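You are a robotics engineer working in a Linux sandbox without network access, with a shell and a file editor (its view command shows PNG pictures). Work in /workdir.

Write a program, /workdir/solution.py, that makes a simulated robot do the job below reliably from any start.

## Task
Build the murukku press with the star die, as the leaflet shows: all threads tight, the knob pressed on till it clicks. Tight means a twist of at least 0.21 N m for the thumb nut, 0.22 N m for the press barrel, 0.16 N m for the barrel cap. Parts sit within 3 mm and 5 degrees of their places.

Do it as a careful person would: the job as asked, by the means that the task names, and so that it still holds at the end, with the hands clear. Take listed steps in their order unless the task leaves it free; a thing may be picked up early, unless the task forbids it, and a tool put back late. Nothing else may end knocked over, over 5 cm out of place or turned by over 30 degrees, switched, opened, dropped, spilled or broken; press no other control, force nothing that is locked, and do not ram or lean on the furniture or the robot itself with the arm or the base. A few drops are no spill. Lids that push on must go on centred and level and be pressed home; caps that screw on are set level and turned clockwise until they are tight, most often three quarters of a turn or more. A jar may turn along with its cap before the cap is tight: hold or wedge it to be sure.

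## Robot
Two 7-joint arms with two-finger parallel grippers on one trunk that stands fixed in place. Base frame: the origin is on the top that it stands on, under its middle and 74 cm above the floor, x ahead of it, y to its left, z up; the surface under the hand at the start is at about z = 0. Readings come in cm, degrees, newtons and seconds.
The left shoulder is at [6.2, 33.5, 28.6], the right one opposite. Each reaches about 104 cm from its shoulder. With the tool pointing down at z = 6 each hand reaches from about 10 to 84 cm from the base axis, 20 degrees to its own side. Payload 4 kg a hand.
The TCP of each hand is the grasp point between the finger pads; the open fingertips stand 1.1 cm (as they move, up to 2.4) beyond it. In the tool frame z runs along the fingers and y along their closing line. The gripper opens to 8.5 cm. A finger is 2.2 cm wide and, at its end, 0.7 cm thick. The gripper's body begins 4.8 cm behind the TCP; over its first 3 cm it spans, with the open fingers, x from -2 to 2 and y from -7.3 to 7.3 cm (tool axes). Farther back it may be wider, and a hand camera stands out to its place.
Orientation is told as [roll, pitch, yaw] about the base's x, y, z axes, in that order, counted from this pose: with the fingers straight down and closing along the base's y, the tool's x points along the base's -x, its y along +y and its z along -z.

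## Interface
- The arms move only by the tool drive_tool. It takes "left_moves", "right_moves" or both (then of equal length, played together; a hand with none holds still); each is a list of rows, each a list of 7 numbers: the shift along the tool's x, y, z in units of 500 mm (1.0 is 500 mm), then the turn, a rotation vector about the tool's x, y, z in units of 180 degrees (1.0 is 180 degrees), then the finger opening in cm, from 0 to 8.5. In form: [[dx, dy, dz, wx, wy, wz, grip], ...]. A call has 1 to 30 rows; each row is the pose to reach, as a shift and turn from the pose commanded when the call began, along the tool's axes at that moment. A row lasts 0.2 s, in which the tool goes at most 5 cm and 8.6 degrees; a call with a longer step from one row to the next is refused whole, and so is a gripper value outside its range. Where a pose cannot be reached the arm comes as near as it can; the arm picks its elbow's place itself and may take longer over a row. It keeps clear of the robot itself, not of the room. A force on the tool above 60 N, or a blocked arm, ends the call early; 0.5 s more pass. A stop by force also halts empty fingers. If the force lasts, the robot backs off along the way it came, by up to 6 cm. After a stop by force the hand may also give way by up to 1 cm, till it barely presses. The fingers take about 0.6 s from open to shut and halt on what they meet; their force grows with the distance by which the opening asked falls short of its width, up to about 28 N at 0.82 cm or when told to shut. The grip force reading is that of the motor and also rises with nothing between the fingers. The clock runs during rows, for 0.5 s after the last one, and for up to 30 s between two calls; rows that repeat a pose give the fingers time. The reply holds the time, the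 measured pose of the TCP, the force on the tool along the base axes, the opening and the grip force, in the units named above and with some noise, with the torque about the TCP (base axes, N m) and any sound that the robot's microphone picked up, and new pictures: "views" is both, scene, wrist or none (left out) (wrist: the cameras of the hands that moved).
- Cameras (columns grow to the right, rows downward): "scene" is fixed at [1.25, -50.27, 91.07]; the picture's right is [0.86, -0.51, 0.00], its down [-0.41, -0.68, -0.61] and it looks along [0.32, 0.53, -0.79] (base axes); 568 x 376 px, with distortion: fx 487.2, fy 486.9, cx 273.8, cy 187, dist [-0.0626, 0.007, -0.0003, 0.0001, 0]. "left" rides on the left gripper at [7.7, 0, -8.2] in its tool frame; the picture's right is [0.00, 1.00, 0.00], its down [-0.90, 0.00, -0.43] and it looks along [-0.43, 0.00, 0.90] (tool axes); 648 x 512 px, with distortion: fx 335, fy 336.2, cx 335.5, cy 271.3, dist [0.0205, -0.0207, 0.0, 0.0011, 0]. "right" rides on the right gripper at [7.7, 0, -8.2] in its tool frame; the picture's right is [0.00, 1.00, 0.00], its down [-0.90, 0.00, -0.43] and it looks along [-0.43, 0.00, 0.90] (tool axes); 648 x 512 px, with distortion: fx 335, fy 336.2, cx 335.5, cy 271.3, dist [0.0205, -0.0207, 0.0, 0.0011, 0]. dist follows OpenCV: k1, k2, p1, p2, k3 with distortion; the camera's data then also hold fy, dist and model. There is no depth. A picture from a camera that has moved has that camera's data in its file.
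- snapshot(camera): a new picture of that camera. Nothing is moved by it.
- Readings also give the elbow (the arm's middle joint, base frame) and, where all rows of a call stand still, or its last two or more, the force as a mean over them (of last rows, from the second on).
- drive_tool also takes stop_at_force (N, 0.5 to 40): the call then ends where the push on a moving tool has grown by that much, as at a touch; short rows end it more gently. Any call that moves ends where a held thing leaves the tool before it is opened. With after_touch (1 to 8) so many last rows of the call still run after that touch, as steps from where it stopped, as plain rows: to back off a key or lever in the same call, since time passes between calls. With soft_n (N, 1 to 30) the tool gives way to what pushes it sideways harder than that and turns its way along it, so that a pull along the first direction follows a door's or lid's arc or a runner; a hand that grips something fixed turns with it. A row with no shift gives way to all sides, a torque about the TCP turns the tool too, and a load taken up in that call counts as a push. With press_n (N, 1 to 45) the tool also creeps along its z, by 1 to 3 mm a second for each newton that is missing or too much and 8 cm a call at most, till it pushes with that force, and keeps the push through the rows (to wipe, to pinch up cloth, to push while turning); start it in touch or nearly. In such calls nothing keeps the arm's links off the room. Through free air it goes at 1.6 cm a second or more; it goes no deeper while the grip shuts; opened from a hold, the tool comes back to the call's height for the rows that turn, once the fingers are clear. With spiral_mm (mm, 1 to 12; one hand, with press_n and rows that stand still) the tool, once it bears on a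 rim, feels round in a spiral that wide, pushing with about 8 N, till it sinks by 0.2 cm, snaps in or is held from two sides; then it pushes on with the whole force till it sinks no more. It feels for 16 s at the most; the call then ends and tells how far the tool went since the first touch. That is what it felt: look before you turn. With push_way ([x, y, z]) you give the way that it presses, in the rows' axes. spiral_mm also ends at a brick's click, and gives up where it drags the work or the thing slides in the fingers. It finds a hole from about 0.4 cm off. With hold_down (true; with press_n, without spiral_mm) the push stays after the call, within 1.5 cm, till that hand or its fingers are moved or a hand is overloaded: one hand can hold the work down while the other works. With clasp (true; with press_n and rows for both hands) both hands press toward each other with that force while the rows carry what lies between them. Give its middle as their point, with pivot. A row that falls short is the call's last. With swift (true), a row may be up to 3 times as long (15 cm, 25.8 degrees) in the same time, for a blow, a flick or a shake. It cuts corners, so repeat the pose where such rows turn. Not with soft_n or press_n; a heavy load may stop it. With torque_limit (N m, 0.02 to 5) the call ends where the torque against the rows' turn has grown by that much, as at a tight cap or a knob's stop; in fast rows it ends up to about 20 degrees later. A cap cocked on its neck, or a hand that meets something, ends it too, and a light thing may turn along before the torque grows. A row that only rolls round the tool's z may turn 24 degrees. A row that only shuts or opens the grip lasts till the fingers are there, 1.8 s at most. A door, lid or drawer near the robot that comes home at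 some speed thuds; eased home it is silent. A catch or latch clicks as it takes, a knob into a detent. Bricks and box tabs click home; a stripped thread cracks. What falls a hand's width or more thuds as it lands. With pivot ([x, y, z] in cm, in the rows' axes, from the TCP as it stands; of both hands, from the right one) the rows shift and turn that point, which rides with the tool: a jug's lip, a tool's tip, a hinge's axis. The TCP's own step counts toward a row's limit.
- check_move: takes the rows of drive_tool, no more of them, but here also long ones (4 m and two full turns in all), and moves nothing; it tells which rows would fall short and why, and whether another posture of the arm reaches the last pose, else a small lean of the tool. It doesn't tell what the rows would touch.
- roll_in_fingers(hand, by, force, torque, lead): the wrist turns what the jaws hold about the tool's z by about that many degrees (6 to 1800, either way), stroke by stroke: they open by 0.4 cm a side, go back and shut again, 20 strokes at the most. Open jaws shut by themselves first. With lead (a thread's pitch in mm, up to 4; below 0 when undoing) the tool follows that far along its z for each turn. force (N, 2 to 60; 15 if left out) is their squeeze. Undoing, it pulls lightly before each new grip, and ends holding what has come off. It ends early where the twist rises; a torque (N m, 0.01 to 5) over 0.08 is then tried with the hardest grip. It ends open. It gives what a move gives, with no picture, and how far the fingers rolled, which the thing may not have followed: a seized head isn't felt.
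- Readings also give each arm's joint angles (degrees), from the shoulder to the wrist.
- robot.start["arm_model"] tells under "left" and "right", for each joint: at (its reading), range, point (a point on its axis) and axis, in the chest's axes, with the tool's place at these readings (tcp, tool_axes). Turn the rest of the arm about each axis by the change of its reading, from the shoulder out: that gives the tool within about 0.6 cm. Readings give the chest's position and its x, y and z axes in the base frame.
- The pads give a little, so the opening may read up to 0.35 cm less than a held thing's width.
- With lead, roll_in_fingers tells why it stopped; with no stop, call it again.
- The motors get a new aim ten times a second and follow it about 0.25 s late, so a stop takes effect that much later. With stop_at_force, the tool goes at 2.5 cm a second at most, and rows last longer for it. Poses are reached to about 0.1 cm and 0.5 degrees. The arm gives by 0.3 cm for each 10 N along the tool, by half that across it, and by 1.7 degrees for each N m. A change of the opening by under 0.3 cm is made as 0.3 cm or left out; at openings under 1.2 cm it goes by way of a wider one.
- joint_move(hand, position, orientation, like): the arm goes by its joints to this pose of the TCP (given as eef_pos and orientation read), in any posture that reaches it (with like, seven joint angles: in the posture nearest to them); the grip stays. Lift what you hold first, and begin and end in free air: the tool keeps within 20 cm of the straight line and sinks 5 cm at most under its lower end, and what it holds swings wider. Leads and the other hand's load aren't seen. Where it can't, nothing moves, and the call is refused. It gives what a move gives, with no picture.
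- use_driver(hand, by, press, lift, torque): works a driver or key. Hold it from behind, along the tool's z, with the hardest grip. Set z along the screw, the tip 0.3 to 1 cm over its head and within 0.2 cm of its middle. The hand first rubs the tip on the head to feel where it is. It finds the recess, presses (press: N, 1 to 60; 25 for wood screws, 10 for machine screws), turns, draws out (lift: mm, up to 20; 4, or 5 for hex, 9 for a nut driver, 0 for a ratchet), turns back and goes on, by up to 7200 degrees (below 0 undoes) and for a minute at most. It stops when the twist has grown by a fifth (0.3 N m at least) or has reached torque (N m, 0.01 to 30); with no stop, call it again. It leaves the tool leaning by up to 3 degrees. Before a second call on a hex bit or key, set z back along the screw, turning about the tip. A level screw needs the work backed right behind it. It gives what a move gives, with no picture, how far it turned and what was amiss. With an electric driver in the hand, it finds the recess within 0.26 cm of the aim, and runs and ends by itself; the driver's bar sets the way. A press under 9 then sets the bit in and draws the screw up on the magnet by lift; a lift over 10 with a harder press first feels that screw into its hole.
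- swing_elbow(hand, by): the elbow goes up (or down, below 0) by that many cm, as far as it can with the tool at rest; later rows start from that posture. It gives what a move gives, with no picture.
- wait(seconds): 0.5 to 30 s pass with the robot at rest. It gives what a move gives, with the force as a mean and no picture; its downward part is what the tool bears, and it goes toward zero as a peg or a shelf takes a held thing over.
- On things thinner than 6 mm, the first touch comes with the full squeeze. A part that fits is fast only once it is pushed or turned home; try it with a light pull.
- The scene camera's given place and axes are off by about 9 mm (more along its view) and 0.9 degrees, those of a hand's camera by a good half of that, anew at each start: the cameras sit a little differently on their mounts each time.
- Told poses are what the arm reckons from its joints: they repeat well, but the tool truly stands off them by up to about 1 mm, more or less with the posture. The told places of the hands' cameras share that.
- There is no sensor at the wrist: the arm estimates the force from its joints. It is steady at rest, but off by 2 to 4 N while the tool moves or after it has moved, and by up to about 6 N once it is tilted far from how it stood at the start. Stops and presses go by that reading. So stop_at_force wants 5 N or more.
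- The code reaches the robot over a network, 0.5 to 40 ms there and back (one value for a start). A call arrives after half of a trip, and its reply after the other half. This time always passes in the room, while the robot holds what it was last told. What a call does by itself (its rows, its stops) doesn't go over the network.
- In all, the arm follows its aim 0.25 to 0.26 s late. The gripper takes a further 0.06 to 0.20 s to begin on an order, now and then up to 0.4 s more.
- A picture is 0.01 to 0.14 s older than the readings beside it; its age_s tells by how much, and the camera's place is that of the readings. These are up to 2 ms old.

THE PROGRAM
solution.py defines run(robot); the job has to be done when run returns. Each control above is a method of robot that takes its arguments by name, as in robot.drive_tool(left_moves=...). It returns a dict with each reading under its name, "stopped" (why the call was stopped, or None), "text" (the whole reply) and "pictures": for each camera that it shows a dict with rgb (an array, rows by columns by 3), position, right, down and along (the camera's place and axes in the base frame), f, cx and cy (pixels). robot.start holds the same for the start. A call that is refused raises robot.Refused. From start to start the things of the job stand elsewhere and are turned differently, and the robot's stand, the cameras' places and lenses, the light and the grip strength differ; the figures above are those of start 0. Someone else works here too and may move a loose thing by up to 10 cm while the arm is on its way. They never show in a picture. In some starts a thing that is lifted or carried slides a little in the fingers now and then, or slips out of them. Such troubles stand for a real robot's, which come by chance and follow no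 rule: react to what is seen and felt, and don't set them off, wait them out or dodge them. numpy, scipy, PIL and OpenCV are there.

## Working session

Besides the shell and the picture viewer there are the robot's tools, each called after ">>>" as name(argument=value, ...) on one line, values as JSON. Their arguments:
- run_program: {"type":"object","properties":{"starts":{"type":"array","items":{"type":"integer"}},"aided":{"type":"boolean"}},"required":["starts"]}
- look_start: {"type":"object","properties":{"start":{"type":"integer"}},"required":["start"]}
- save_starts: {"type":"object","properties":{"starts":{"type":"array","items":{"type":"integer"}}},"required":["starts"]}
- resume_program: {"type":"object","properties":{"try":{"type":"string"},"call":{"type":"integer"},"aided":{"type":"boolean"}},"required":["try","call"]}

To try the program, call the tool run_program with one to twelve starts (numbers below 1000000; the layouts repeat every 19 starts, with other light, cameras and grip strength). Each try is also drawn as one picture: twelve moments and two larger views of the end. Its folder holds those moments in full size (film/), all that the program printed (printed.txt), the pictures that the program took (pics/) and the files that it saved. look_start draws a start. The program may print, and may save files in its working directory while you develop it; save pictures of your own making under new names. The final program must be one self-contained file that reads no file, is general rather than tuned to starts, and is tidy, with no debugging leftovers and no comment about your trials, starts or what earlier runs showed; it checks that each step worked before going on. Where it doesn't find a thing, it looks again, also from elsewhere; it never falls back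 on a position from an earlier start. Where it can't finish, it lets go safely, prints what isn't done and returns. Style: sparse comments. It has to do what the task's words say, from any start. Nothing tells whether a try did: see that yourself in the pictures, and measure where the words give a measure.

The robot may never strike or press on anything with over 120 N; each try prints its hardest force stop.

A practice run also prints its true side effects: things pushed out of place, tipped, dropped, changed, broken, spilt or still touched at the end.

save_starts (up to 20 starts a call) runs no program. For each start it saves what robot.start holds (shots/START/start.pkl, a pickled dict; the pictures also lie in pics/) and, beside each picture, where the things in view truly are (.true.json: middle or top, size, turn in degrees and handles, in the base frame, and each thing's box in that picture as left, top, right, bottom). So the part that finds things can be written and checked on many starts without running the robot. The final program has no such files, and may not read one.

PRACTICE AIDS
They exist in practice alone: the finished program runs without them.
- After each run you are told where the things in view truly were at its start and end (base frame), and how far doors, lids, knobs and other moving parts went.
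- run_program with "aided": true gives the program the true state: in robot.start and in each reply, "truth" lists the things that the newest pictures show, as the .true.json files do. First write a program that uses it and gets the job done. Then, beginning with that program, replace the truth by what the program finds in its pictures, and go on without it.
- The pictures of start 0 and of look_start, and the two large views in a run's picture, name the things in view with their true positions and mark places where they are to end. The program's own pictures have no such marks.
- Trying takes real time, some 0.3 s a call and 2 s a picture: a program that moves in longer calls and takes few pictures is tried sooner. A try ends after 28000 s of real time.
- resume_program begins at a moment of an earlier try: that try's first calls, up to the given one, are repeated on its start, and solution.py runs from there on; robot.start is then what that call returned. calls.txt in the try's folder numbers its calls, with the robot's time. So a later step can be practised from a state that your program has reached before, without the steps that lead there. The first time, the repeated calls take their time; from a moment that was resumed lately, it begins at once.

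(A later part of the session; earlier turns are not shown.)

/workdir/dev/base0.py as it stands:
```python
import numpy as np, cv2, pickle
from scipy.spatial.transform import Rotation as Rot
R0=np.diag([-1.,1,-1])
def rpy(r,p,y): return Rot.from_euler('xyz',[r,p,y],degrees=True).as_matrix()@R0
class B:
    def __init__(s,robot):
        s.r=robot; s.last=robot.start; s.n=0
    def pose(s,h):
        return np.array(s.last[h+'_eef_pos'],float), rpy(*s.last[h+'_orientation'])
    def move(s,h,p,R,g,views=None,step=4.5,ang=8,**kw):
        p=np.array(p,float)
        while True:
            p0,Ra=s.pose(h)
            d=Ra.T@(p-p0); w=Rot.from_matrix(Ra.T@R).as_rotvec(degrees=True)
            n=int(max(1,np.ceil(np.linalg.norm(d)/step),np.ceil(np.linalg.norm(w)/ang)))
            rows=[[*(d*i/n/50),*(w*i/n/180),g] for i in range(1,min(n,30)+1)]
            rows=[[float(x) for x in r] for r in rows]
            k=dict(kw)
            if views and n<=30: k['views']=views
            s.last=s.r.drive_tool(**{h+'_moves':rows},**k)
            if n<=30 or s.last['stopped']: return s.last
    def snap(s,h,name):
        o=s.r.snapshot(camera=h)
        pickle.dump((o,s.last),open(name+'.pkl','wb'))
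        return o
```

```bash
cd /workdir; cat > dev/mont.py <<'E'
import cv2,pickle,numpy as np,sys,glob
def load(p):
    o,l=pickle.load(open(p,'rb'))
    return list(o['pictures'].values())[0]
def mont(ims,cols,out,labels=None):
    h=max(i.shape[0] for i in ims); w=max(i.shape[1] for i in ims)
    t=[]
    for k,i in enumerate(ims):
        c=np.zeros((h,w,3),np.uint8); c[:i.shape[0],:i.shape[1]]=i
        if labels: cv2.putText(c,str(labels[k]),(4,16),0,0.55,(0,255,255),1,cv2.LINE_AA)
        t.append(c)
    while len(t)%cols: t.append(t[0]*0)
    cv2.imwrite(out,np.vstack([np.hstack(t[i:i+cols]) for i in range(0,len(t),cols)]),[cv2.IMWRITE_JPEG_QUALITY,92])
E
python3 - <<'E'
import sys; sys.path.insert(0,'dev')
from mont import *
n=['knob_s2','plunger_s2','cap_s2','post_s2','yoke_top','yoke_obl','yoke_s2','nut_obl','die_obl','barrel_a','cap_top','stand_top']
mont([load(f'runs/003_start0/{k}.pkl')['rgb'][:380,:,::-1] for k in n],3,'my/a.jpg',n)
E
head -30 runs/003_start0/printed.txt | cut -c1-200
```

```text
knob_hi None [46.23, -38.18, 20.02] [46.23, -38.13, 20.03] [ 46.2 -38.1  20. ] [0.3, 0.0, -0.1] [0.0, 0.0, -0.1] [-54.2, 47.5, -83.3, 101.7, 48.5, 77.1, 139.8]
knob_top None [48.21, -38.04, 5.77] [48.22, -38.06, 5.81] [ 48.2 -38.1   5.8] [0.0, 0.1, -0.1] [0.0, 0.0, -0.1] [-46.6, 59.7, -69.1, 107.9, 64.4, 63.4, 130.4]
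knob_obl None [40.29, -38.11, 5.81] [40.29, -38.11, 5.81] [ 40.2 -38.1   5.8] [0.0, 0.0, -0.1] [0.0, 0.0, -0.1] [-52.9, 55.7, -71.4, 122.7, 67.0, 58.2, 122.5]
knob_s1 None [39.78, -38.13, 10.04] [39.79, -38.13, 10.03] [ 39.51079752 -38.1         11.6994918 ] [0.1, -25.0, 0.3] [0.1, -24.9, 0.3] [-66.1, 54.0, -85.8, 145.1, 99.9, 54.4, 91.8]
knob_s2 None [39.89, -38.18, 9.93] [39.89, -38.18, 9.93] [ 39.51079752 -38.1          4.1994918 ] [0.0, -24.9, 0.3] [0.0, -24.9, 0.3] [-65.9, 54.9, -86.1, 145.0, 99.9, 55.4, 91.8]
plunger_hi None [63.3, -43.05, 19.86] [63.33, -43.12, 19.98] [ 63.3 -43.1  20. ] [0.1, 0.4, 0.3] [-0.1, -0.1, 0.2] [-36.9, 62.3, -78.2, 62.8, 60.0, 93.2, 156.5]
plunger_top None [65.27, -43.07, 14.79] [65.24, -43.1, 14.85] [ 65.3 -43.1  14.8] [0.1, 0.4, -0.4] [0.1, 0.2, -0.4] [-35.2, 66.5, -75.0, 62.2, 62.2, 88.9, 156.2]
plunger_obl None [57.27, -43.15, 14.75] [57.28, -43.14, 14.75] [ 57.3 -43.1  14.8] [0.3, -0.2, 0.0] [0.4, 0.0, 0.0] [-46.0, 62.4, -78.9, 82.7, 60.9, 83.3, 147.7]
plunger_s1 None [55.6, -43.04, 20.76] [55.62, -43.06, 20.69] [ 55.61079752 -43.1         20.6994918 ] [-0.6, -35.2, 0.7] [-0.5, -35.1, 0.6] [-69.6, 52.5, -90.3, 118.9, 87.4, 50.9, 120.9]
plunger_s2 None [55.59, -42.95, 8.72] [55.59, -43.0, 8.76] [ 55.61079752 -43.1          8.6994918 ] [0.1, -35.2, -0.2] [0.0, -35.2, -0.2] [-63.0, 65.5, -76.4, 126.3, 115.2, 51.5, 101.5]
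cap_hi None [34.33, -15.08, 20.08] [34.36, -15.12, 20.06] [ 34.4 -15.1  20. ] [0.0, 0.1, 0.3] [0.1, 0.2, 0.2] [-23.1, 40.3, -87.3, 113.6, 43.1, 70.6, 99.5]
cap_top None [36.34, -15.1, 8.81] [36.36, -15.09, 8.81] [ 36.4 -15.1   8.8] [0.0, 0.3, 0.3] [0.0, 0.1, 0.3] [-14.4, 49.6, -70.8, 120.0, 58.5, 57.3, 91.4]
cap_obl None [28.36, -15.1, 8.77] [28.39, -15.1, 8.76] [ 28.4 -15.1   8.8] [-0.1, -0.2, -0.3] [0.0, 0.0, -0.3] [-10.1, 44.3, -72.8, 131.8, 59.4, 51.0, 76.3]
cap_s1 None [27.92, -15.03, 13.22] [27.92, -15.04, 13.21] [ 27.71079752 -15.1         14.6994918 ] [0.1, -25.8, 0.0] [0.0, -25.9, 0.0] [6.6, 37.4, -83.6, 145.0, 76.3, 66.4, 34.1]
cap_s2 None [27.94, -14.93, 12.99] [27.95, -14.94, 13.0] [ 27.71079752 -15.1          4.1994918 ] [-0.1, -25.9, 0.0] [-0.1, -26.0, 0.0] [7.5, 41.0, -85.7, 145.0, 76.7, 70.8, 32.0]
post_hi None [42.79, -15.54, 20.05] [42.76, -15.5, 20.07] [ 42.7 -15.5  20. ] [0.1, 0.0, 0.0] [-0.1, -0.2, 0.0] [-19.9, 62.7, -100.3, 101.6, 61.2, 93.6, 94.9]
post_top None [44.72, -15.52, 10.78] [44.68, -15.5, 10.77] [ 44.7 -15.5  10.8] [-0.2, -0.1, 0.1] [-0.1, -0.2, 0.0] [-18.7, 71.0, -92.0, 105.6, 71.3, 87.0, 93.3]
post_obl None [36.68, -15.51, 10.88] [36.73, -15.52, 10.85] [ 36.7 -15.5  10.8] [0.2, -0.2, -0.1] [0.2, 0.1, -0.1] [-18.3, 68.1, -94.6, 119.0, 68.8, 83.2, 79.6]
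post_s1 None [35.03, -15.4, 16.77] [35.04, -15.4, 16.72] [ 35.01079752 -15.5         16.6994918 ] [0.0, -34.9, 0.1] [0.0, -34.6, 0.1] [-1.9, 45.8, -92.9, 142.3, 82.9, 83.7, 39.4]
post_s2 None [35.09, -15.35, 13.32] [35.1, -15.37, 13.32] [ 35.01079752 -15.5          6.6994918 ] [-0.4, -35.0, 0.3] [-0.4, -35.0, 0.3] [4.6, 51.5, -85.9, 145.1, 88.9, 86.3, 31.6]
stand_hi None [42.76, -8.59, 19.88] [42.74, -8.59, 19.99] [42.7 -8.5 20. ] [0.0, 0.5, 0.1] [0.1, 0.1, 0.0] [-8.3, 65.3, -99.4, 94.9, 63.9, 96.5, 90.0]
stand_top None [44.68, -8.5, 12.77] [44.68, -8.5, 12.82] [44.7 -8.5 12.8] [0.1, 0.2, 0.1] [0.1, 0.1, 0.0] [-8.3, 71.7, -94.0, 97.7, 71.2, 91.3, 89.8]
stand_obl None [36.72, -8.48, 12.77] [36.79, -8.48, 12.78] [36.7 -8.5 12.8] [-0.3, -0.5, 0.0] [-0.3, -0.1, 0.0] [-6.6, 68.7, -95.6, 110.5, 68.5, 88.0, 75.5]
stand_s1 None [32.93, -8.49, 18.67] [32.93, -8.46, 18.69] [33.01079752 -8.5        18.6994918 ] [0.1, -35.0, -0.4] [0.1, -35.0, -0.3] [12.2, 46.7, -90.6, 132.3, 78.3, 89.7, 37.9]
stand_s2 None [33.02, -8.58, 6.74] [32.98, -8.52, 6.66] [33.01079752 -8.5         6.6994918 ] [-0.2, -35.2, 0.1] [-0.1, -35.0, 0.1] [24.6, 62.6, -70.9, 139.7, 97.1, 90.6, 18.3]
barrel_a None [52.79, -14.74, 9.9] [52.79, -14.74, 9.9] [ 52.7 -14.7   9.8] [-0.1, -0.3, 0.0] [-0.1, -0.3, 0.0] [-15.7, 74.8, -90.2, 90.5, 75.1, 90.1, 105.2]
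yoke_hi None [33.8, 24.95, 19.91] [33.83, 24.94, 19.9] [33.88089706 24.96489434 20.        ] [-0.2, -0.2, 44.1] [-0.1, -0.2, 43.9] [10.0, 5.9, -6.5, 122.6, 1.0, 51.2, 118.8]
yoke_top None [35.21, 26.39, 5.8] [35.22, 26.39, 5.83] [35.31957666 26.35421108  5.8       ] [0.2, 0.1, 44.0] [0.1, -0.1, 43.9] [10.6, 26.9, -2.5, 132.4, 3.4, 20.9, 120.0]
yoke_obl None [29.57, 20.74, 5.84] [29.59, 20.76, 5.83] [29.56485826 20.79694412  5.8       ] [0.0, 0.2, 44.0] [0.0, 0.4, 44.0] [25.5, 24.6, -1.8, 138.5, 1.8, 17.1, 107.1]
yoke_s1 None [29.13, 20.28, 11.75] [29.14, 20.29, 11.72] [29.06908748 20.31818385 11.6994918 ] [0.1, -35.2, 44.3] [0.2, -35.3, 44.2] [101.4, 29.6, 45.6, 138.4, 27.0, 31.2, 52.9]
```

View /workdir/my/a.jpg

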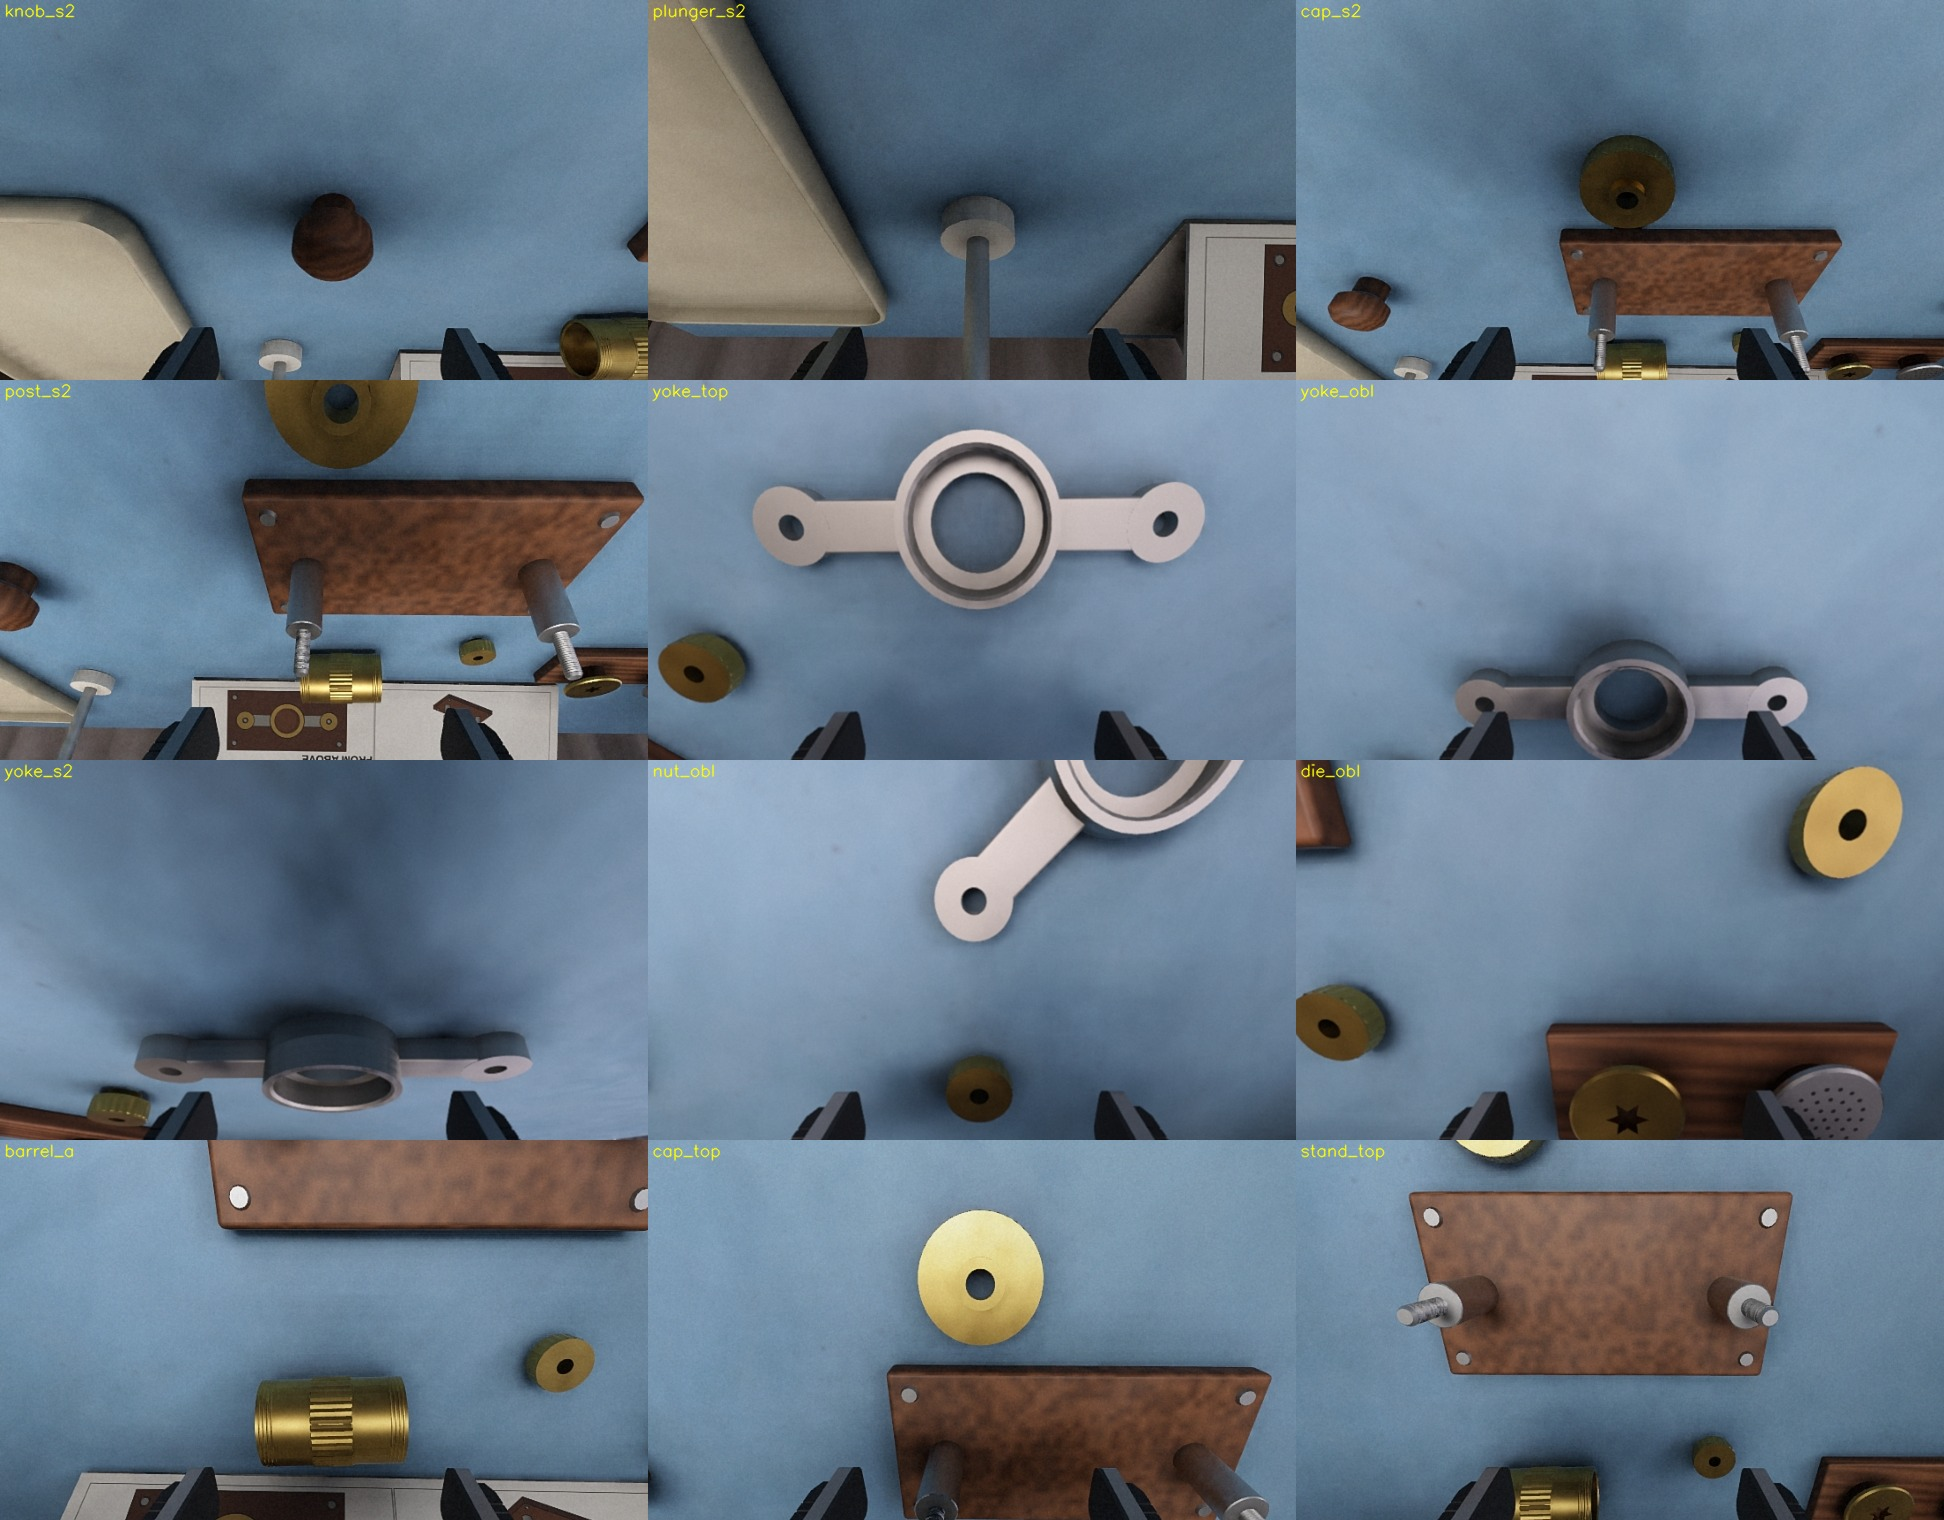

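```bash
cd /workdir
python3 - <<'E'
import sys; sys.path.insert(0,'dev')
from mont import *
def crop(k,x,y,r,f):
    im=load(f'runs/003_start0/{k}.pkl')['rgb'][:,:,::-1]
    im=(255*(im/255.)**0.7).astype(np.uint8)
    return cv2.resize(im[max(0,y-r):y+r,max(0,x-r):x+r],None,fx=f,fy=f,interpolation=cv2.INTER_CUBIC)
L=[('plunger_s1',330,200,120,2),('plunger_obl',330,330,120,2),('plunger_s2',330,420,80,3),('plunger_top',330,130,60,4),
('cap_s2',65,305,48,5),('die_s2',340,300,120,2),('die_top',330,140,120,2),('cap_obl',330,280,80,3),('post_s2',560,260,60,4),('yoke_s2',330,300,80,3),('barrel_a',330,280,80,3),('nut_s2',330,250,60,4)]
mont([crop(*a) for a in L],4,'my/a.jpg',[a[0] for a in L])
E
python3 -c "import torch" ; python3 -c "import matplotlib; print('mpl')"; python3 -c "import numba"; pip list 2>/dev/null | head -40
```

```text
Traceback (most recent call last):
  File "<string>", line 1, in <module>
    import torch
ModuleNotFoundError: No module named 'torch'
Traceback (most recent call last):
  File "<string>", line 1, in <module>
    import matplotlib; print('mpl')
    ^^^^^^^^^^^^^^^^^
ModuleNotFoundError: No module named 'matplotlib'
Traceback (most recent call last):
  File "<string>", line 1, in <module>
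    import numba
ModuleNotFoundError: No module named 'numba'
```

View /workdir/my/a.jpg

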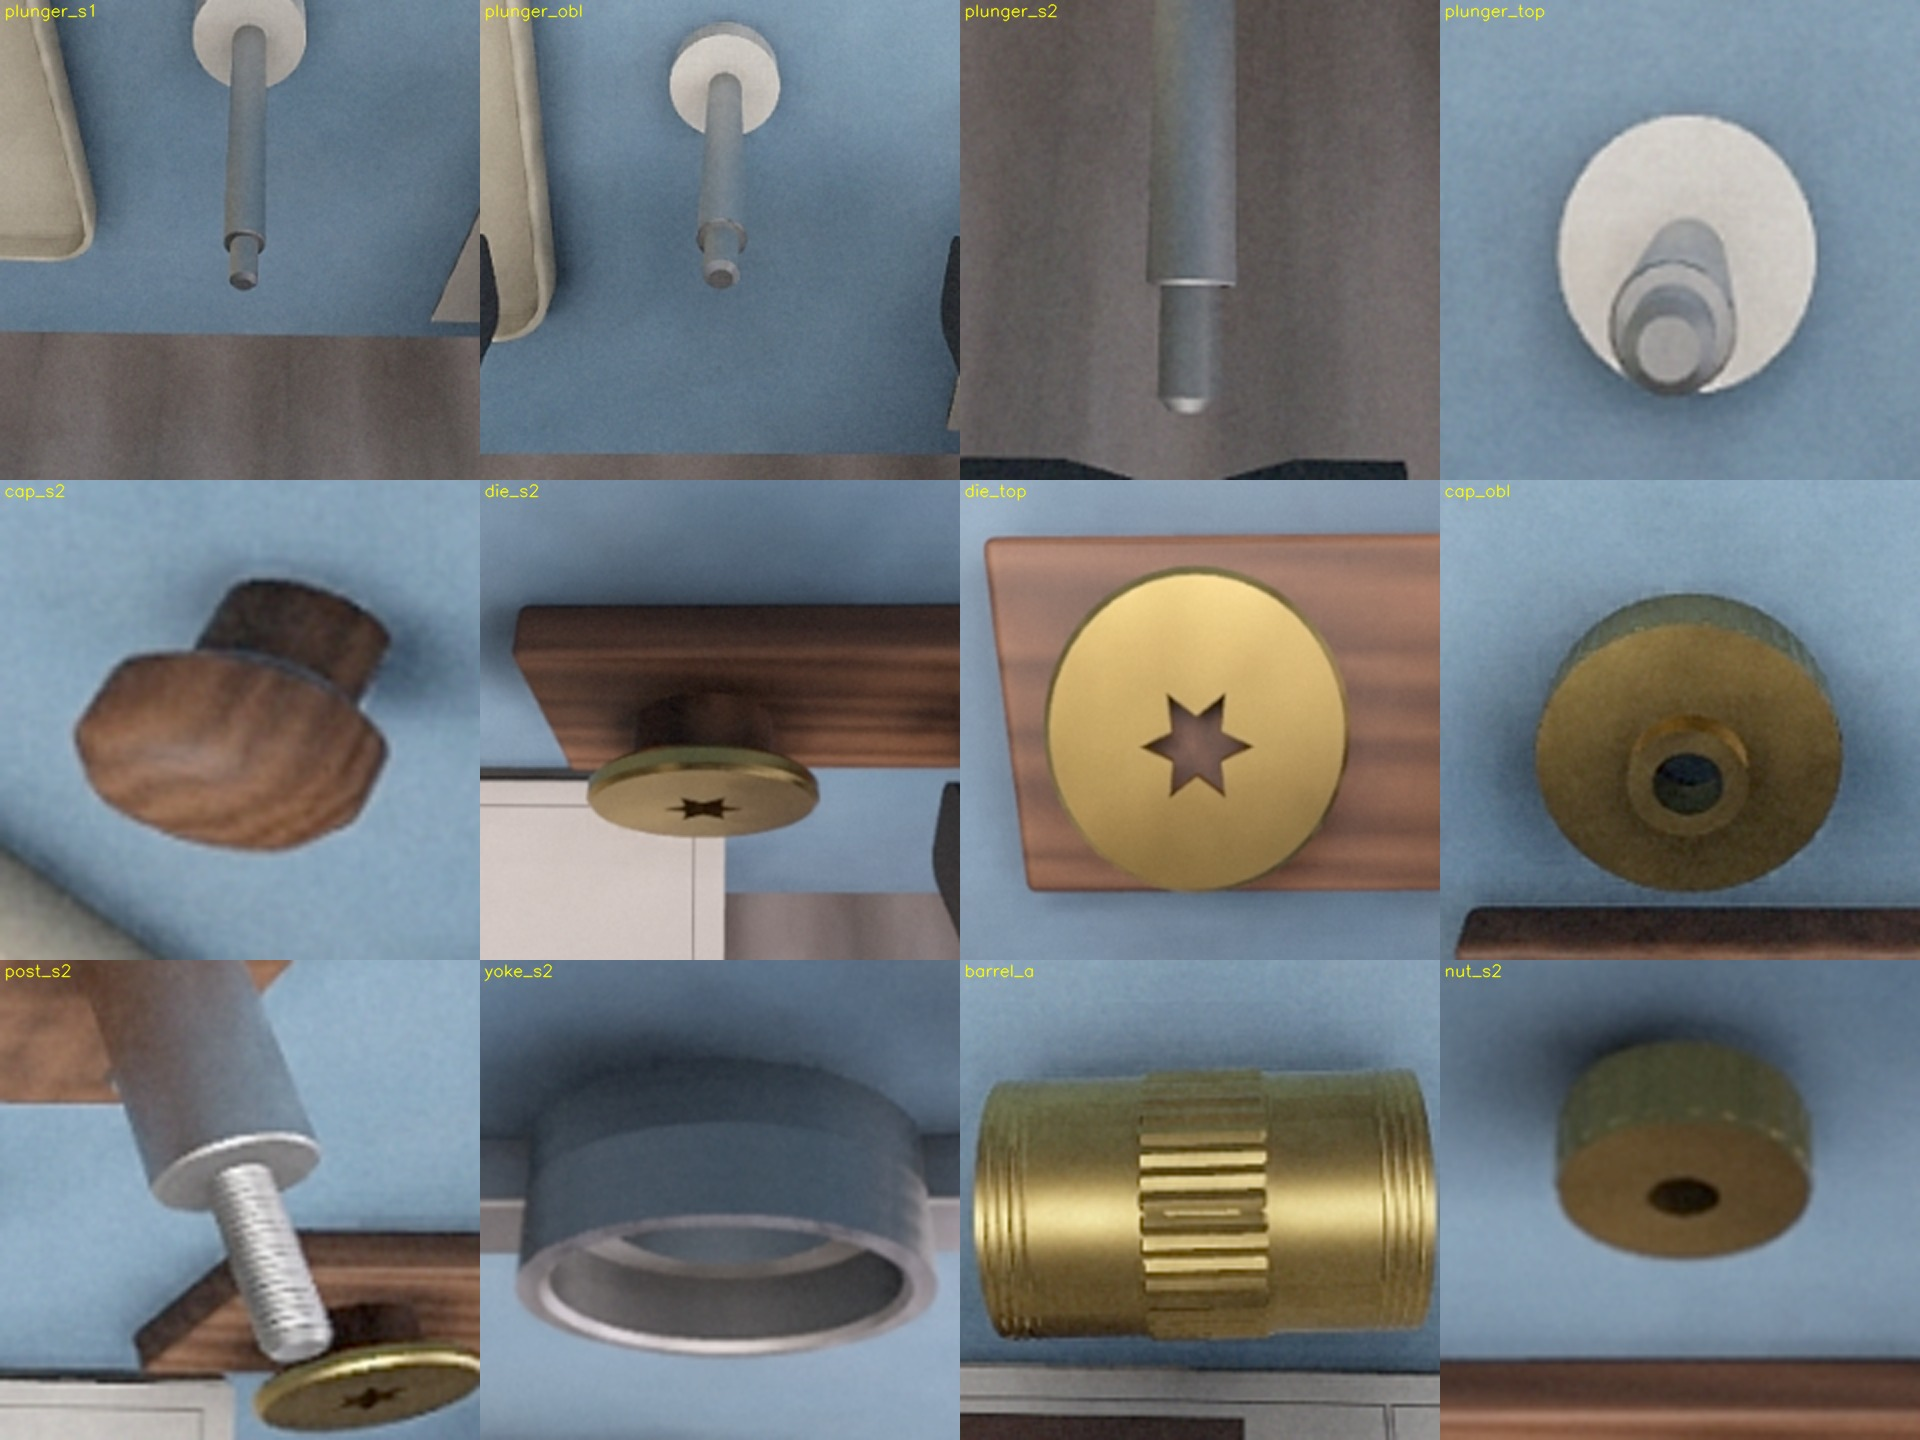

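```bash
cd /workdir; cat > dev/kin0.py <<'E'
def spin(axis, deg):
    a = np.radians(np.asarray(deg, float))[..., None, None]
    x, y, z = axis
    K = np.array([[0, -z, y], [z, 0, -x], [-y, x, 0]], float)
    return np.eye(3) + np.sin(a) * K + (1 - np.cos(a)) * (K @ K)
class Chain:
    def __init__(s, start, hand):
        m = start['arm_model'][hand]
        s.axis = np.array(m['axis'], float); s.axis /= np.linalg.norm(s.axis, axis=1)[:, None]
        chest = np.array(start['chest position'], float)
        s.point = np.array(m['point']) + chest
        s.tcp, s.tool = np.array(m['tcp']) + chest, np.array(m['tool_axes'], float).T
        s.lo, s.hi = np.array(m['range'], float).T
        p, R, pts, ax = s.fk(-np.array([m['at']], float))
        s.tcp, s.tool, s.point, s.axis = p[0], R[0], pts[0], ax[0]
    def fk(s, q):
        R = np.tile(np.eye(3), (len(q), 1, 1)); t = np.zeros((len(q), 3)); pts = []; ax = []
        for i in range(7):
            pts.append(R @ s.point[i] + t); ax.append(R @ s.axis[i])
            R = R @ spin(s.axis[i], q[:, i]); t = pts[-1] - R @ s.point[i]
        return R @ s.tcp + t, R @ s.tool, np.stack(pts, 1), np.stack(ax, 1)
    def step(s, q, p, R, w=None, damp=1e-3):
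        p0, Ra, pts, ax = s.fk(q)
        e = np.concatenate([(p - p0) / 30, Rot.from_matrix(R @ Ra.transpose(0, 2, 1)).as_rotvec()], 1)
        J = np.concatenate([np.cross(ax, p0[:, None] - pts) / 30, ax], 2)
        Jw = J if w is None else J * np.asarray(w)[..., None]
        dq = (Jw @ np.linalg.solve(J.transpose(0, 2, 1) @ Jw + damp * np.eye(6), e[..., None]))[..., 0]
        dq /= np.maximum(1, np.abs(dq).max(1, keepdims=True) / 0.6)
        return q + np.degrees(dq), np.linalg.norm(e, axis=1)
    def planar(s, p, R, q3=0):
        w = p - R[:, 2] * 31 - s.point[1]
        q = np.array([[np.degrees(np.arctan2(w[1], w[0])) * s.axis[0][2], 20, q3, 100, 0, 60, a] for a in (-120, 0, 120)], float)
        for _ in range(25): q, e = s.step(q, p, R, [1, 1, 0, 1, 1, 1, 1])
        q = (q + 180) % 360 - 180
        k = np.argmin(e * 1e4 + np.abs(q[:, 4]))
        return q[k], e[k]
E
cat dev/base0.py dev/kin0.py > dev/t.py; cat >> dev/t.py <<'E'
import re
np.set_printoptions(precision=2,suppress=True,linewidth=200)
st=pickle.load(open('shots/0/start.pkl','rb'))
for h in ['left','right']:
    c=Chain(st,h); print(np.hstack([c.axis,c.point]),c.tcp,c.tool)
names=[l.split()[0] for l in open('runs/003_start0/printed.txt')]
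prev=None
for n in names:
    o,l=pickle.load(open(f'runs/003_start0/{n}.pkl','rb')); h=list(o['pictures'])[0]; c=Chain(st,h)
    q=np.array([l[h+'_joint angles']]); p=np.array(l[h+'_eef_pos']); R=rpy(*l[h+'_orientation'])
    if prev is not None and not n.endswith('hi'):
        qq,p0,Ra=prev; w=Rot.from_matrix(Ra.T@R).as_rotvec()
        for t in list(np.linspace(0,1,20))+[1,1]:
            qq,e=c.step(qq,p0+(p-p0)*t,Ra@Rot.from_rotvec(w*t).as_matrix(),damp=1e-5)
        print(n,c.fk(q)[0][0]-p,(q-prev[0])[0],(qq-q)[0])
    prev=q,p,R
E
python3 dev/t.py
```

```text
[[  0.     0.    -1.     6.    32.98  15.76]
 [ -0.     1.     0.     6.    33.52  28.59]
 [  0.    -0.     1.     6.    34.15  49.63]
 [ -0.     1.    -0.     6.    33.52  70.67]
 [ -0.     0.     1.     6.    32.88  91.51]
 [ -0.     1.    -0.     6.    32.86 102.11]
 [ -0.     0.     1.     6.    32.85 118.86]] [  6.    32.85 133.06] [[-1.  0. -0.]
 [-0. -1.  0.]
 [-0.  0.  1.]]
[[  0.     0.     1.     6.   -33.02  15.76]
 [ -0.     1.     0.     6.   -33.56  28.59]
 [ -0.     0.    -1.     6.   -34.19  49.63]
 [ -0.     1.     0.     6.   -33.56  70.67]
 [ -0.     0.    -1.     6.   -32.92  91.51]
 [ -0.     1.     0.     6.   -32.91 102.1 ]
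 [ -0.     0.    -1.     6.   -32.88 118.85]] [  6.   -32.89 133.05] [[-1.  0.  0.]
 [-0. -1. -0.]
 [ 0. -0.  1.]]
knob_top [-0.03 -0.03  0.04] [  7.4  12.2  14.1   6.2  15.9 -13.7  -9.2] [ 0.05 -0.03  0.13  0.   -0.03 -0.2   0.03]
knob_obl [-0.03  0.01  0.03] [-6.3 -4.  -2.3 14.8  2.6 -5.2 -7.9] [ 0.17 -0.38  0.56 -0.05 -0.29 -0.57  0.27]
knob_s1 [ 0.06 -0.01  0.05] [-13.1  -1.6 -14.4  22.2  32.8  -3.7 -30.7] [  0.68  -7.6    7.41   0.08   2.59 -10.18  -2.02]
knob_s2 [-0.03  0.01 -0.  ] [ 0.1  0.9 -0.3  0.   0.1  0.9  0. ] [ 0.11 -0.67  0.62 -0.02  0.22 -0.76 -0.2 ]
plunger_top [-0.01 -0.02  0.04] [ 1.8  4.3  3.2 -0.9  2.  -4.  -0.1] [-0.05  0.39 -0.74 -0.02  0.66  0.4  -0.29]
plunger_obl [-0.03 -0.04 -0.02] [-10.6  -3.9  -3.8  20.2  -1.4  -5.3  -8.3] [ 0.11 -0.31  0.48 -0.04 -0.41 -0.35  0.18]
plunger_s1 [ 0.01  0.01 -0.02] [-23.5  -9.9 -11.3  36.3  26.6 -32.6 -26.9] [-0.02 -0.47  0.39  0.01 -0.2  -0.54  0.03]
plunger_s2 [0.03 0.04 0.05] [  6.6  12.8  13.7   7.3  27.6   0.6 -19.3] [-0.02  0.17 -0.06  0.06  0.13  0.23 -0.03]
cap_top [ 0.03 -0.07  0.04] [  8.8   9.1  16.6   6.4  15.5 -13.3  -8.3] [-0.07  0.58 -0.61 -0.    0.52  0.57 -0.58]
cap_obl [-0.04  0.04  0.03] [  4.3  -5.1  -2.1  11.6   0.7  -6.2 -14.8] [ 0.16 -0.48  0.67  0.02 -0.3  -0.6   0.53]
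cap_s1 [0.01 0.01 0.02] [ 17.   -7.  -10.6  13.3  16.9  15.5 -42.5] [  4.34 -12.18  14.73   0.13  -0.89 -15.73   5.38]
cap_s2 [ 0.06 -0.05  0.05] [ 0.7  3.5 -2.2  0.1  0.5  4.3 -2. ] [ 0.42 -3.12  3.14 -0.02  0.07 -4.1   1.1 ]
post_top [-0.05  0.01 -0.01] [ 1.   8.5  8.2  4.1 10.1 -6.8 -1.5] [ 0.02  0.06 -0.07 -0.03  0.11  0.11 -0.13]
post_obl [-0.03 -0.07  0.01] [  0.3  -2.7  -2.6  12.9  -2.7  -3.4 -13.3] [ 0.03 -0.22  0.23 -0.   -0.01 -0.35  0.09]
post_s1 [ 0.   -0.08  0.01] [ 16.3 -22.4   1.7  23.5  14.2   0.2 -40.2] [ 0.05  0.3  -0.2  -0.05  0.05  0.28 -0.06]
post_s2 [-0.03  0.02  0.02] [ 6.7  5.6  7.   2.9  6.1  2.7 -8.1] [ 0.06 -1.19  1.22  0.07  0.33 -1.6   0.02]
stand_top [0.01 0.02 0.04] [ 0.1  6.6  5.4  2.5  7.1 -5.   0.1] [ 0.    0.04  0.01  0.05  0.05  0.03 -0.05]
stand_obl [-0.03  0.07  0.04] [  1.7  -2.8  -1.6  12.4  -2.8  -3.2 -13.8] [-0.03 -0.03  0.15 -0.07 -0.08 -0.    0.07]
stand_s1 [ 0.03 -0.01  0.02] [ 18.8 -22.2   5.1  22.1   9.9   1.6 -38. ] [ 0.13  0.31 -0.19 -0.    0.02  0.39 -0.03]
stand_s2 [-0.    0.01  0.05] [ 12.4  16.   19.7   7.5  19.    0.8 -19.5] [ 0.04 -0.04  0.18 -0.07 -0.02 -0.16  0.01]
barrel_a [-0.   -0.02  0.04] [-40.3  12.1 -19.3 -49.2 -22.2  -0.4  86.7] [ 0.06 -4.58  6.17  0.03 -4.61 -5.89  2.03]
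yoke_top [-0.04 -0.01 -0.02] [  0.7  20.8   4.   10.1   2.5 -30.5   0.9] [-0.84  0.   -1.06 -0.01  1.41 -0.05 -1.43]
yoke_obl [ 0.07 -0.    0.03] [ 14.4  -2.2   0.5   5.8  -1.8  -3.7 -12.5] [ 0.36  0.03  0.45  0.09 -0.8  -0.07  0.88]
yoke_s1 [-0.    0.03  0.04] [ 76.2   5.1  47.5   0.   25.3  14.1 -54.5] [-1.45 -0.54 -2.17 -0.03  1.84  0.47 -2.25]
yoke_s2 [ 0.03 -0.06  0.04] [ -5.   15.9  -5.    2.8  -1.6 -18.1  -4.9] [ 0.19  0.22  0.28  0.04 -1.   -0.15  1.02]
nut_top [0.06 0.   0.02] [ -3.1  15.7  -3.5   5.1   3.1 -20.1  -2. ] [ 2.19 -0.12  3.37  0.18 -3.57 -0.05  3.09]
nut_obl [0.03 0.   0.02] [ 3.2 -6.1 -0.8 14.9  1.  -9.  -5.2] [ 0.66 -0.06  0.97  0.15 -1.21 -0.2   1.15]
nut_s1 [0.03 0.05 0.  ] [ 56.   -5.1  52.   29.1   1.5 -43.6 -16. ] [ 0.81  0.38  1.14  0.08  3.12 -0.18 -3.15]
nut_s2 [ 0.  0. -0.] [-26.6   2.5 -36.3   0.9 -40.5 -14.9  37.3] [ 21.13   5.33  30.07   0.72  40.19   5.28 -40.74]
die_top [ 0.01 -0.1   0.01] [-11.4   9.5 -22.1   4.8  11.7 -19.6  -7. ] [  8.86   2.12  18.23   0.58 -17.02   3.42  11.31]
die_obl [ 0.05 -0.06  0.04] [  2.3  -7.6  -3.9  17.5   3.8 -10.4  -5.2] [ 2.29  0.15  3.86  0.24 -3.82  0.29  3.11]
die_s1 [-0.01 -0.    0.  ] [ 35.9  -9.4  31.   32.1  11.  -45.1 -22.6] [-0.08 -0.03 -0.06  0.   -2.85 -0.02  2.91]
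die_s2 [0.03 0.02 0.04] [ -3.2   9.7  -4.    1.5  -0.8 -10.6  -3.5] [-0.27 -0.08 -0.4  -0.01 -1.15 -0.01  1.23]
```

```bash
cd /workdir
cat dev/base0.py dev/kin0.py > solution.py; cat >> solution.py <<'E'
import time
np.set_printoptions(precision=2,suppress=True,linewidth=200)
def run(robot):
    b=B(robot); C={h:Chain(robot.start,h) for h in('left','right')}
    cam=np.array([7.7,0,-8.2])
    def extra(o): return [l for l in o['text'].split('\n') if not l.startswith(('left_','right_','chest','t:'))]
    def jm(h,p,R,q3=0):
        p=np.array(p,float); q,e=C[h].planar(p,R,q3)
        t=b.last['t']; t0=time.time()
        try:
            b.last=robot.joint_move(hand=h,position=p.tolist(),orientation=Rot.from_matrix(R@R0).as_euler('xyz',degrees=True).tolist(),like=np.clip(q,-174,174).tolist())
            print('jm',h,q,b.last[h+'_joint angles'],'dt',round(b.last['t']-t,1),round(time.time()-t0,1),b.pose(h)[0]-p,extra(b.last))
        except robot.Refused as e: print('refused',h,p,q,e)
    def wait(): b.last=robot.wait(seconds=0.5)
    def err(h,p,R):
        a,Ra=b.pose(h); return np.r_[a-p,Rot.from_matrix(Ra@R.T).as_rotvec(degrees=True),b.last[h+'_force']]
    c=np.array([39.5,-8.3,0])
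    park={'left':([20,58,32],rpy(0,0,240)),'right':([20,-58,32],rpy(0,0,120))}
    jm('left',*park['left'])
    for h in ('right','left'):
        i=0
        for yaw,back,z in [(90,3,22),(135,10,22),(180,1,21),(225,8,30),(270,5,22),(0 if h=='right' else 20,6,24),(180,12,40)]:
            R=rpy(0,0,yaw); f=np.array([np.cos(np.radians(yaw)),np.sin(np.radians(yaw)),0])
            p=c+[0,0,z]-f*back-R@cam
            jm(h,p,R); print('  ',err(h,p,R)); wait(); print('  ',err(h,p,R))
            if i<2:
                for k in range(3): b.move(h,p,R,8.5); print('  corr',err(h,p,R))
                wait(); print('  ',err(h,p,R))
            b.snap(h,f'cal_{h}{i}'); i+=1
        if h=='right':
            R=rpy(0,0,180); p=np.array([36,-28,6.])
            jm(h,p+[0,0,10],R)
            for g in (8.5,7,5.7,4.8,3,1,0):
                b.move(h,p,R,g); wait(); wait(); b.snap(h,f'gap{g}')
                b.move(h,p-[0,0,3],R,g)
                o=b.move(h,p-[0,0,5.3],R,g,step=0.1,stop_at_force=6); wait()
                print('touch',g,o[h+'_finger_gap'],o[h+'_eef_pos'],o[h+'_force'],b.last[h+'_eef_pos'],b.last[h+'_force'],o['stopped'],extra(o))
                b.move(h,p,R,g)
            jm(h,*park[h])
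    Rl=rpy(0,0,0); jm('left',[40,10,32],Rl)
    for k,yaw in enumerate([0,90,180]):
        jm('left',[40,10,32],rpy(0,0,yaw))
        if k==0:
            R=spin([0,0,1],90)@rpy(0,-64.6,0); jm('right',np.array([40,-22,37])-R@cam,R)
        wait(); b.snap('right',f'hand{k}')
        if k==2:
            b.move('left',[40,10,32],rpy(0,0,90),4.8); wait(); wait(); b.snap('right','hand3')
E
```

```text
(no output)
```

>>> run_program(starts=[0], aided=true)

```text
start 0: the program ran to its end; ended at 222 s after 132 calls; force stops 0; side effects: none; picture: runs/004_start0/film.png
truly, at the start (base frame, cm): press yoke middle [30.5, 21.7, 1.1], turned -46.0 degrees; star die middle [53.9, 9.8, 2.9], turned -90.0 degrees; plunger middle [58.6, -43.1, 6.1], turned 67.0 degrees; thumb nut middle [43.5, 16.9, 0.8], turned 69.0 degrees; thumb nut middle [50.5, -2.3, 0.8], turned 18.0 degrees; press barrel middle [53.4, -14.7, 2.4], turned -88.0 degrees; barrel cap middle [29.7, -15.1, 1.1], turned 81.0 degrees; plunger knob middle [41.5, -38.1, 2.0], turned 154.0 degrees; press leaflet middle [68.4, -10.9, 13.3], turned -91.0 degrees; noodle die middle [53.9, 17.8, 2.9], turned -90.0 degrees; die rest middle [53.9, 13.8, 1.3], turned -90.0 degrees; murukku tray middle [55.0, -60.0, 1.1], turned -2.0 degrees
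truly, at the end (base frame, cm): press yoke middle [30.5, 21.7, 1.1], turned -46.0 degrees; star die middle [53.9, 9.8, 2.9], turned -90.0 degrees; plunger middle [58.6, -43.1, 6.1], turned 67.0 degrees; thumb nut middle [43.5, 16.9, 0.8], turned 69.0 degrees; thumb nut middle [50.5, -2.3, 0.8], turned 18.0 degrees; press barrel middle [53.4, -14.7, 2.4], turned -88.0 degrees; barrel cap middle [29.7, -15.1, 1.1], turned 81.0 degrees; plunger knob middle [41.5, -38.1, 2.0], turned 154.0 degrees; noodle die middle [53.9, 17.8, 2.9], turned -90.0 degrees; die rest middle [53.9, 13.8, 1.3], turned -90.0 degrees; press leaflet middle [68.4, -10.9, 13.3], turned -91.0 degrees; dough basin middle [55.0, 40.0, 4.1], turned -90.0 degrees
.02 -0.07  0.03  0.1   0.1  -0.1  -0.8  -0.5  -1.3 ]
jm left [50.56 41.66  0.   77.4  -0.01 60.94 -5.55] [50.2, 41.7, -0.5, 77.4, 0.2, 60.9, -5.7] dt 3.3 2.3 [-0.03 -0.01 -0.02] []
   [-0.03 -0.01 -0.02 -0.14  0.14 -0.   -0.5   1.3  -1.3 ]
   [-0.03 -0.01  0.01 -0.14  0.14 -0.   -0.5   1.2  -1.3 ]
  corr [-0.03 -0.02  0.01  0.28 -0.14 -0.    0.8  -0.1  -0.6 ]
  corr [ 0.06  0.07 -0.05 -0.07  0.21  0.    0.4  -0.1  -0.7 ]
  corr [ 0.   -0.04  0.1  -0.14  0.14 -0.    0.    0.5  -0.9 ]
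   [ 0.02 -0.03  0.09 -0.14  0.14 -0.    0.1   0.5  -0.9 ]
jm left [ 56.86  35.29   0.    92.32  -0.01  52.4  -56.85] [57.8, 35.2, 1.4, 92.5, -0.9, 52.2, -56.0] dt 3.4 2.5 [ 0.01 -0.01 -0.03] []
   [ 0.01 -0.01 -0.03 -0.1  -0.2  -0.2  -0.4  -1.   -2.1 ]
   [ 0.02 -0.   -0.04 -0.   -0.1  -0.2  -0.4  -1.   -2.1 ]
jm left [ 50.48  34.07   0.    75.83  -0.01  70.11 -95.47] [51.3, 34.0, 1.5, 76.0, -0.9, 69.9, -94.5] dt 2.7 1.9 [ 0.02  0.01 -0.01] []
   [ 0.02  0.01 -0.01 -0.07 -0.07 -0.2  -0.4  -0.6  -1.9 ]
   [-0.    0.01 -0.02 -0.07 -0.07 -0.3  -0.4  -0.5  -2.  ]
jm left [  52.57   41.46    0.     77.81   -0.01   60.73 -142.56] [53.6, 41.6, 1.6, 77.6, -1.1, 61.1, -141.6] dt 3.1 2.3 [-0.03 -0.01  0.  ] []
   [-0.03 -0.01  0.    0.2   0.1  -0.2  -0.8  -0.1  -1.4 ]
   [-0.03  0.    0.04  0.2   0.1  -0.2  -0.7  -0.1  -1.6 ]
jm left [ 49.09  38.25   0.    80.02  -0.01  61.74 110.92] [48.5, 38.3, -1.1, 80.0, 0.9, 61.6, 110.1] dt 13.5 9.6 [-0.03 -0.04  0.02] []
   [-0.03 -0.04  0.02 -0.06 -0.13  0.1  -0.5  -1.5  -0.4 ]
   [-0.03 -0.04 -0.   -0.06 -0.13  0.1  -0.5  -1.5  -0.4 ]
jm left [ 47.39  35.67   0.    54.38  -0.01  89.96 -47.38] [48.0, 35.4, 1.3, 54.8, -0.8, 89.6, -46.8] dt 8.7 6.6 [-0.01  0.01  0.04] []
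   [-0.01  0.01  0.04 -0.2  -0.2  -0.1   0.2   0.1  -1.3 ]
   [-0.02  0.01  0.   -0.2  -0.2  -0.2   0.    0.1  -1.3 ]
jm left [ 33.87  14.12   0.    87.72  -0.01  78.17 146.14] [30.7, 14.3, -4.2, 87.5, 1.0, 78.2, 144.8] dt 10.5 8.0 [-0.01 -0.02  0.03] []
jm left [ 33.87  14.12   0.    87.72  -0.01  78.17 146.14] [30.7, 14.3, -4.2, 87.5, 1.0, 78.2, 144.8] dt 0.7 1.0 [ 0.   -0.03  0.02] []
jm right [-10.58  10.49   0.   110.7  -62.98  85.39 -57.51] [-11.5, 10.6, -1.2, 110.6, -62.9, 85.2, -57.5] dt 4.0 3.2 [-0.03  0.04 -0.02] []
jm left [33.88 14.12  0.   87.72 -0.01 78.17 56.13] [34.3, 14.2, 0.8, 87.6, -0.4, 78.3, 56.5] dt 5.3 4.0 [0.01 0.02 0.01] []
jm left [ 33.87  14.12   0.    87.71  -0.01  78.17 -33.86] [34.2, 14.1, 0.2, 87.8, 0.1, 78.1, -33.9] dt 5.3 4.2 [-0.05 -0.01 -0.02] []
```

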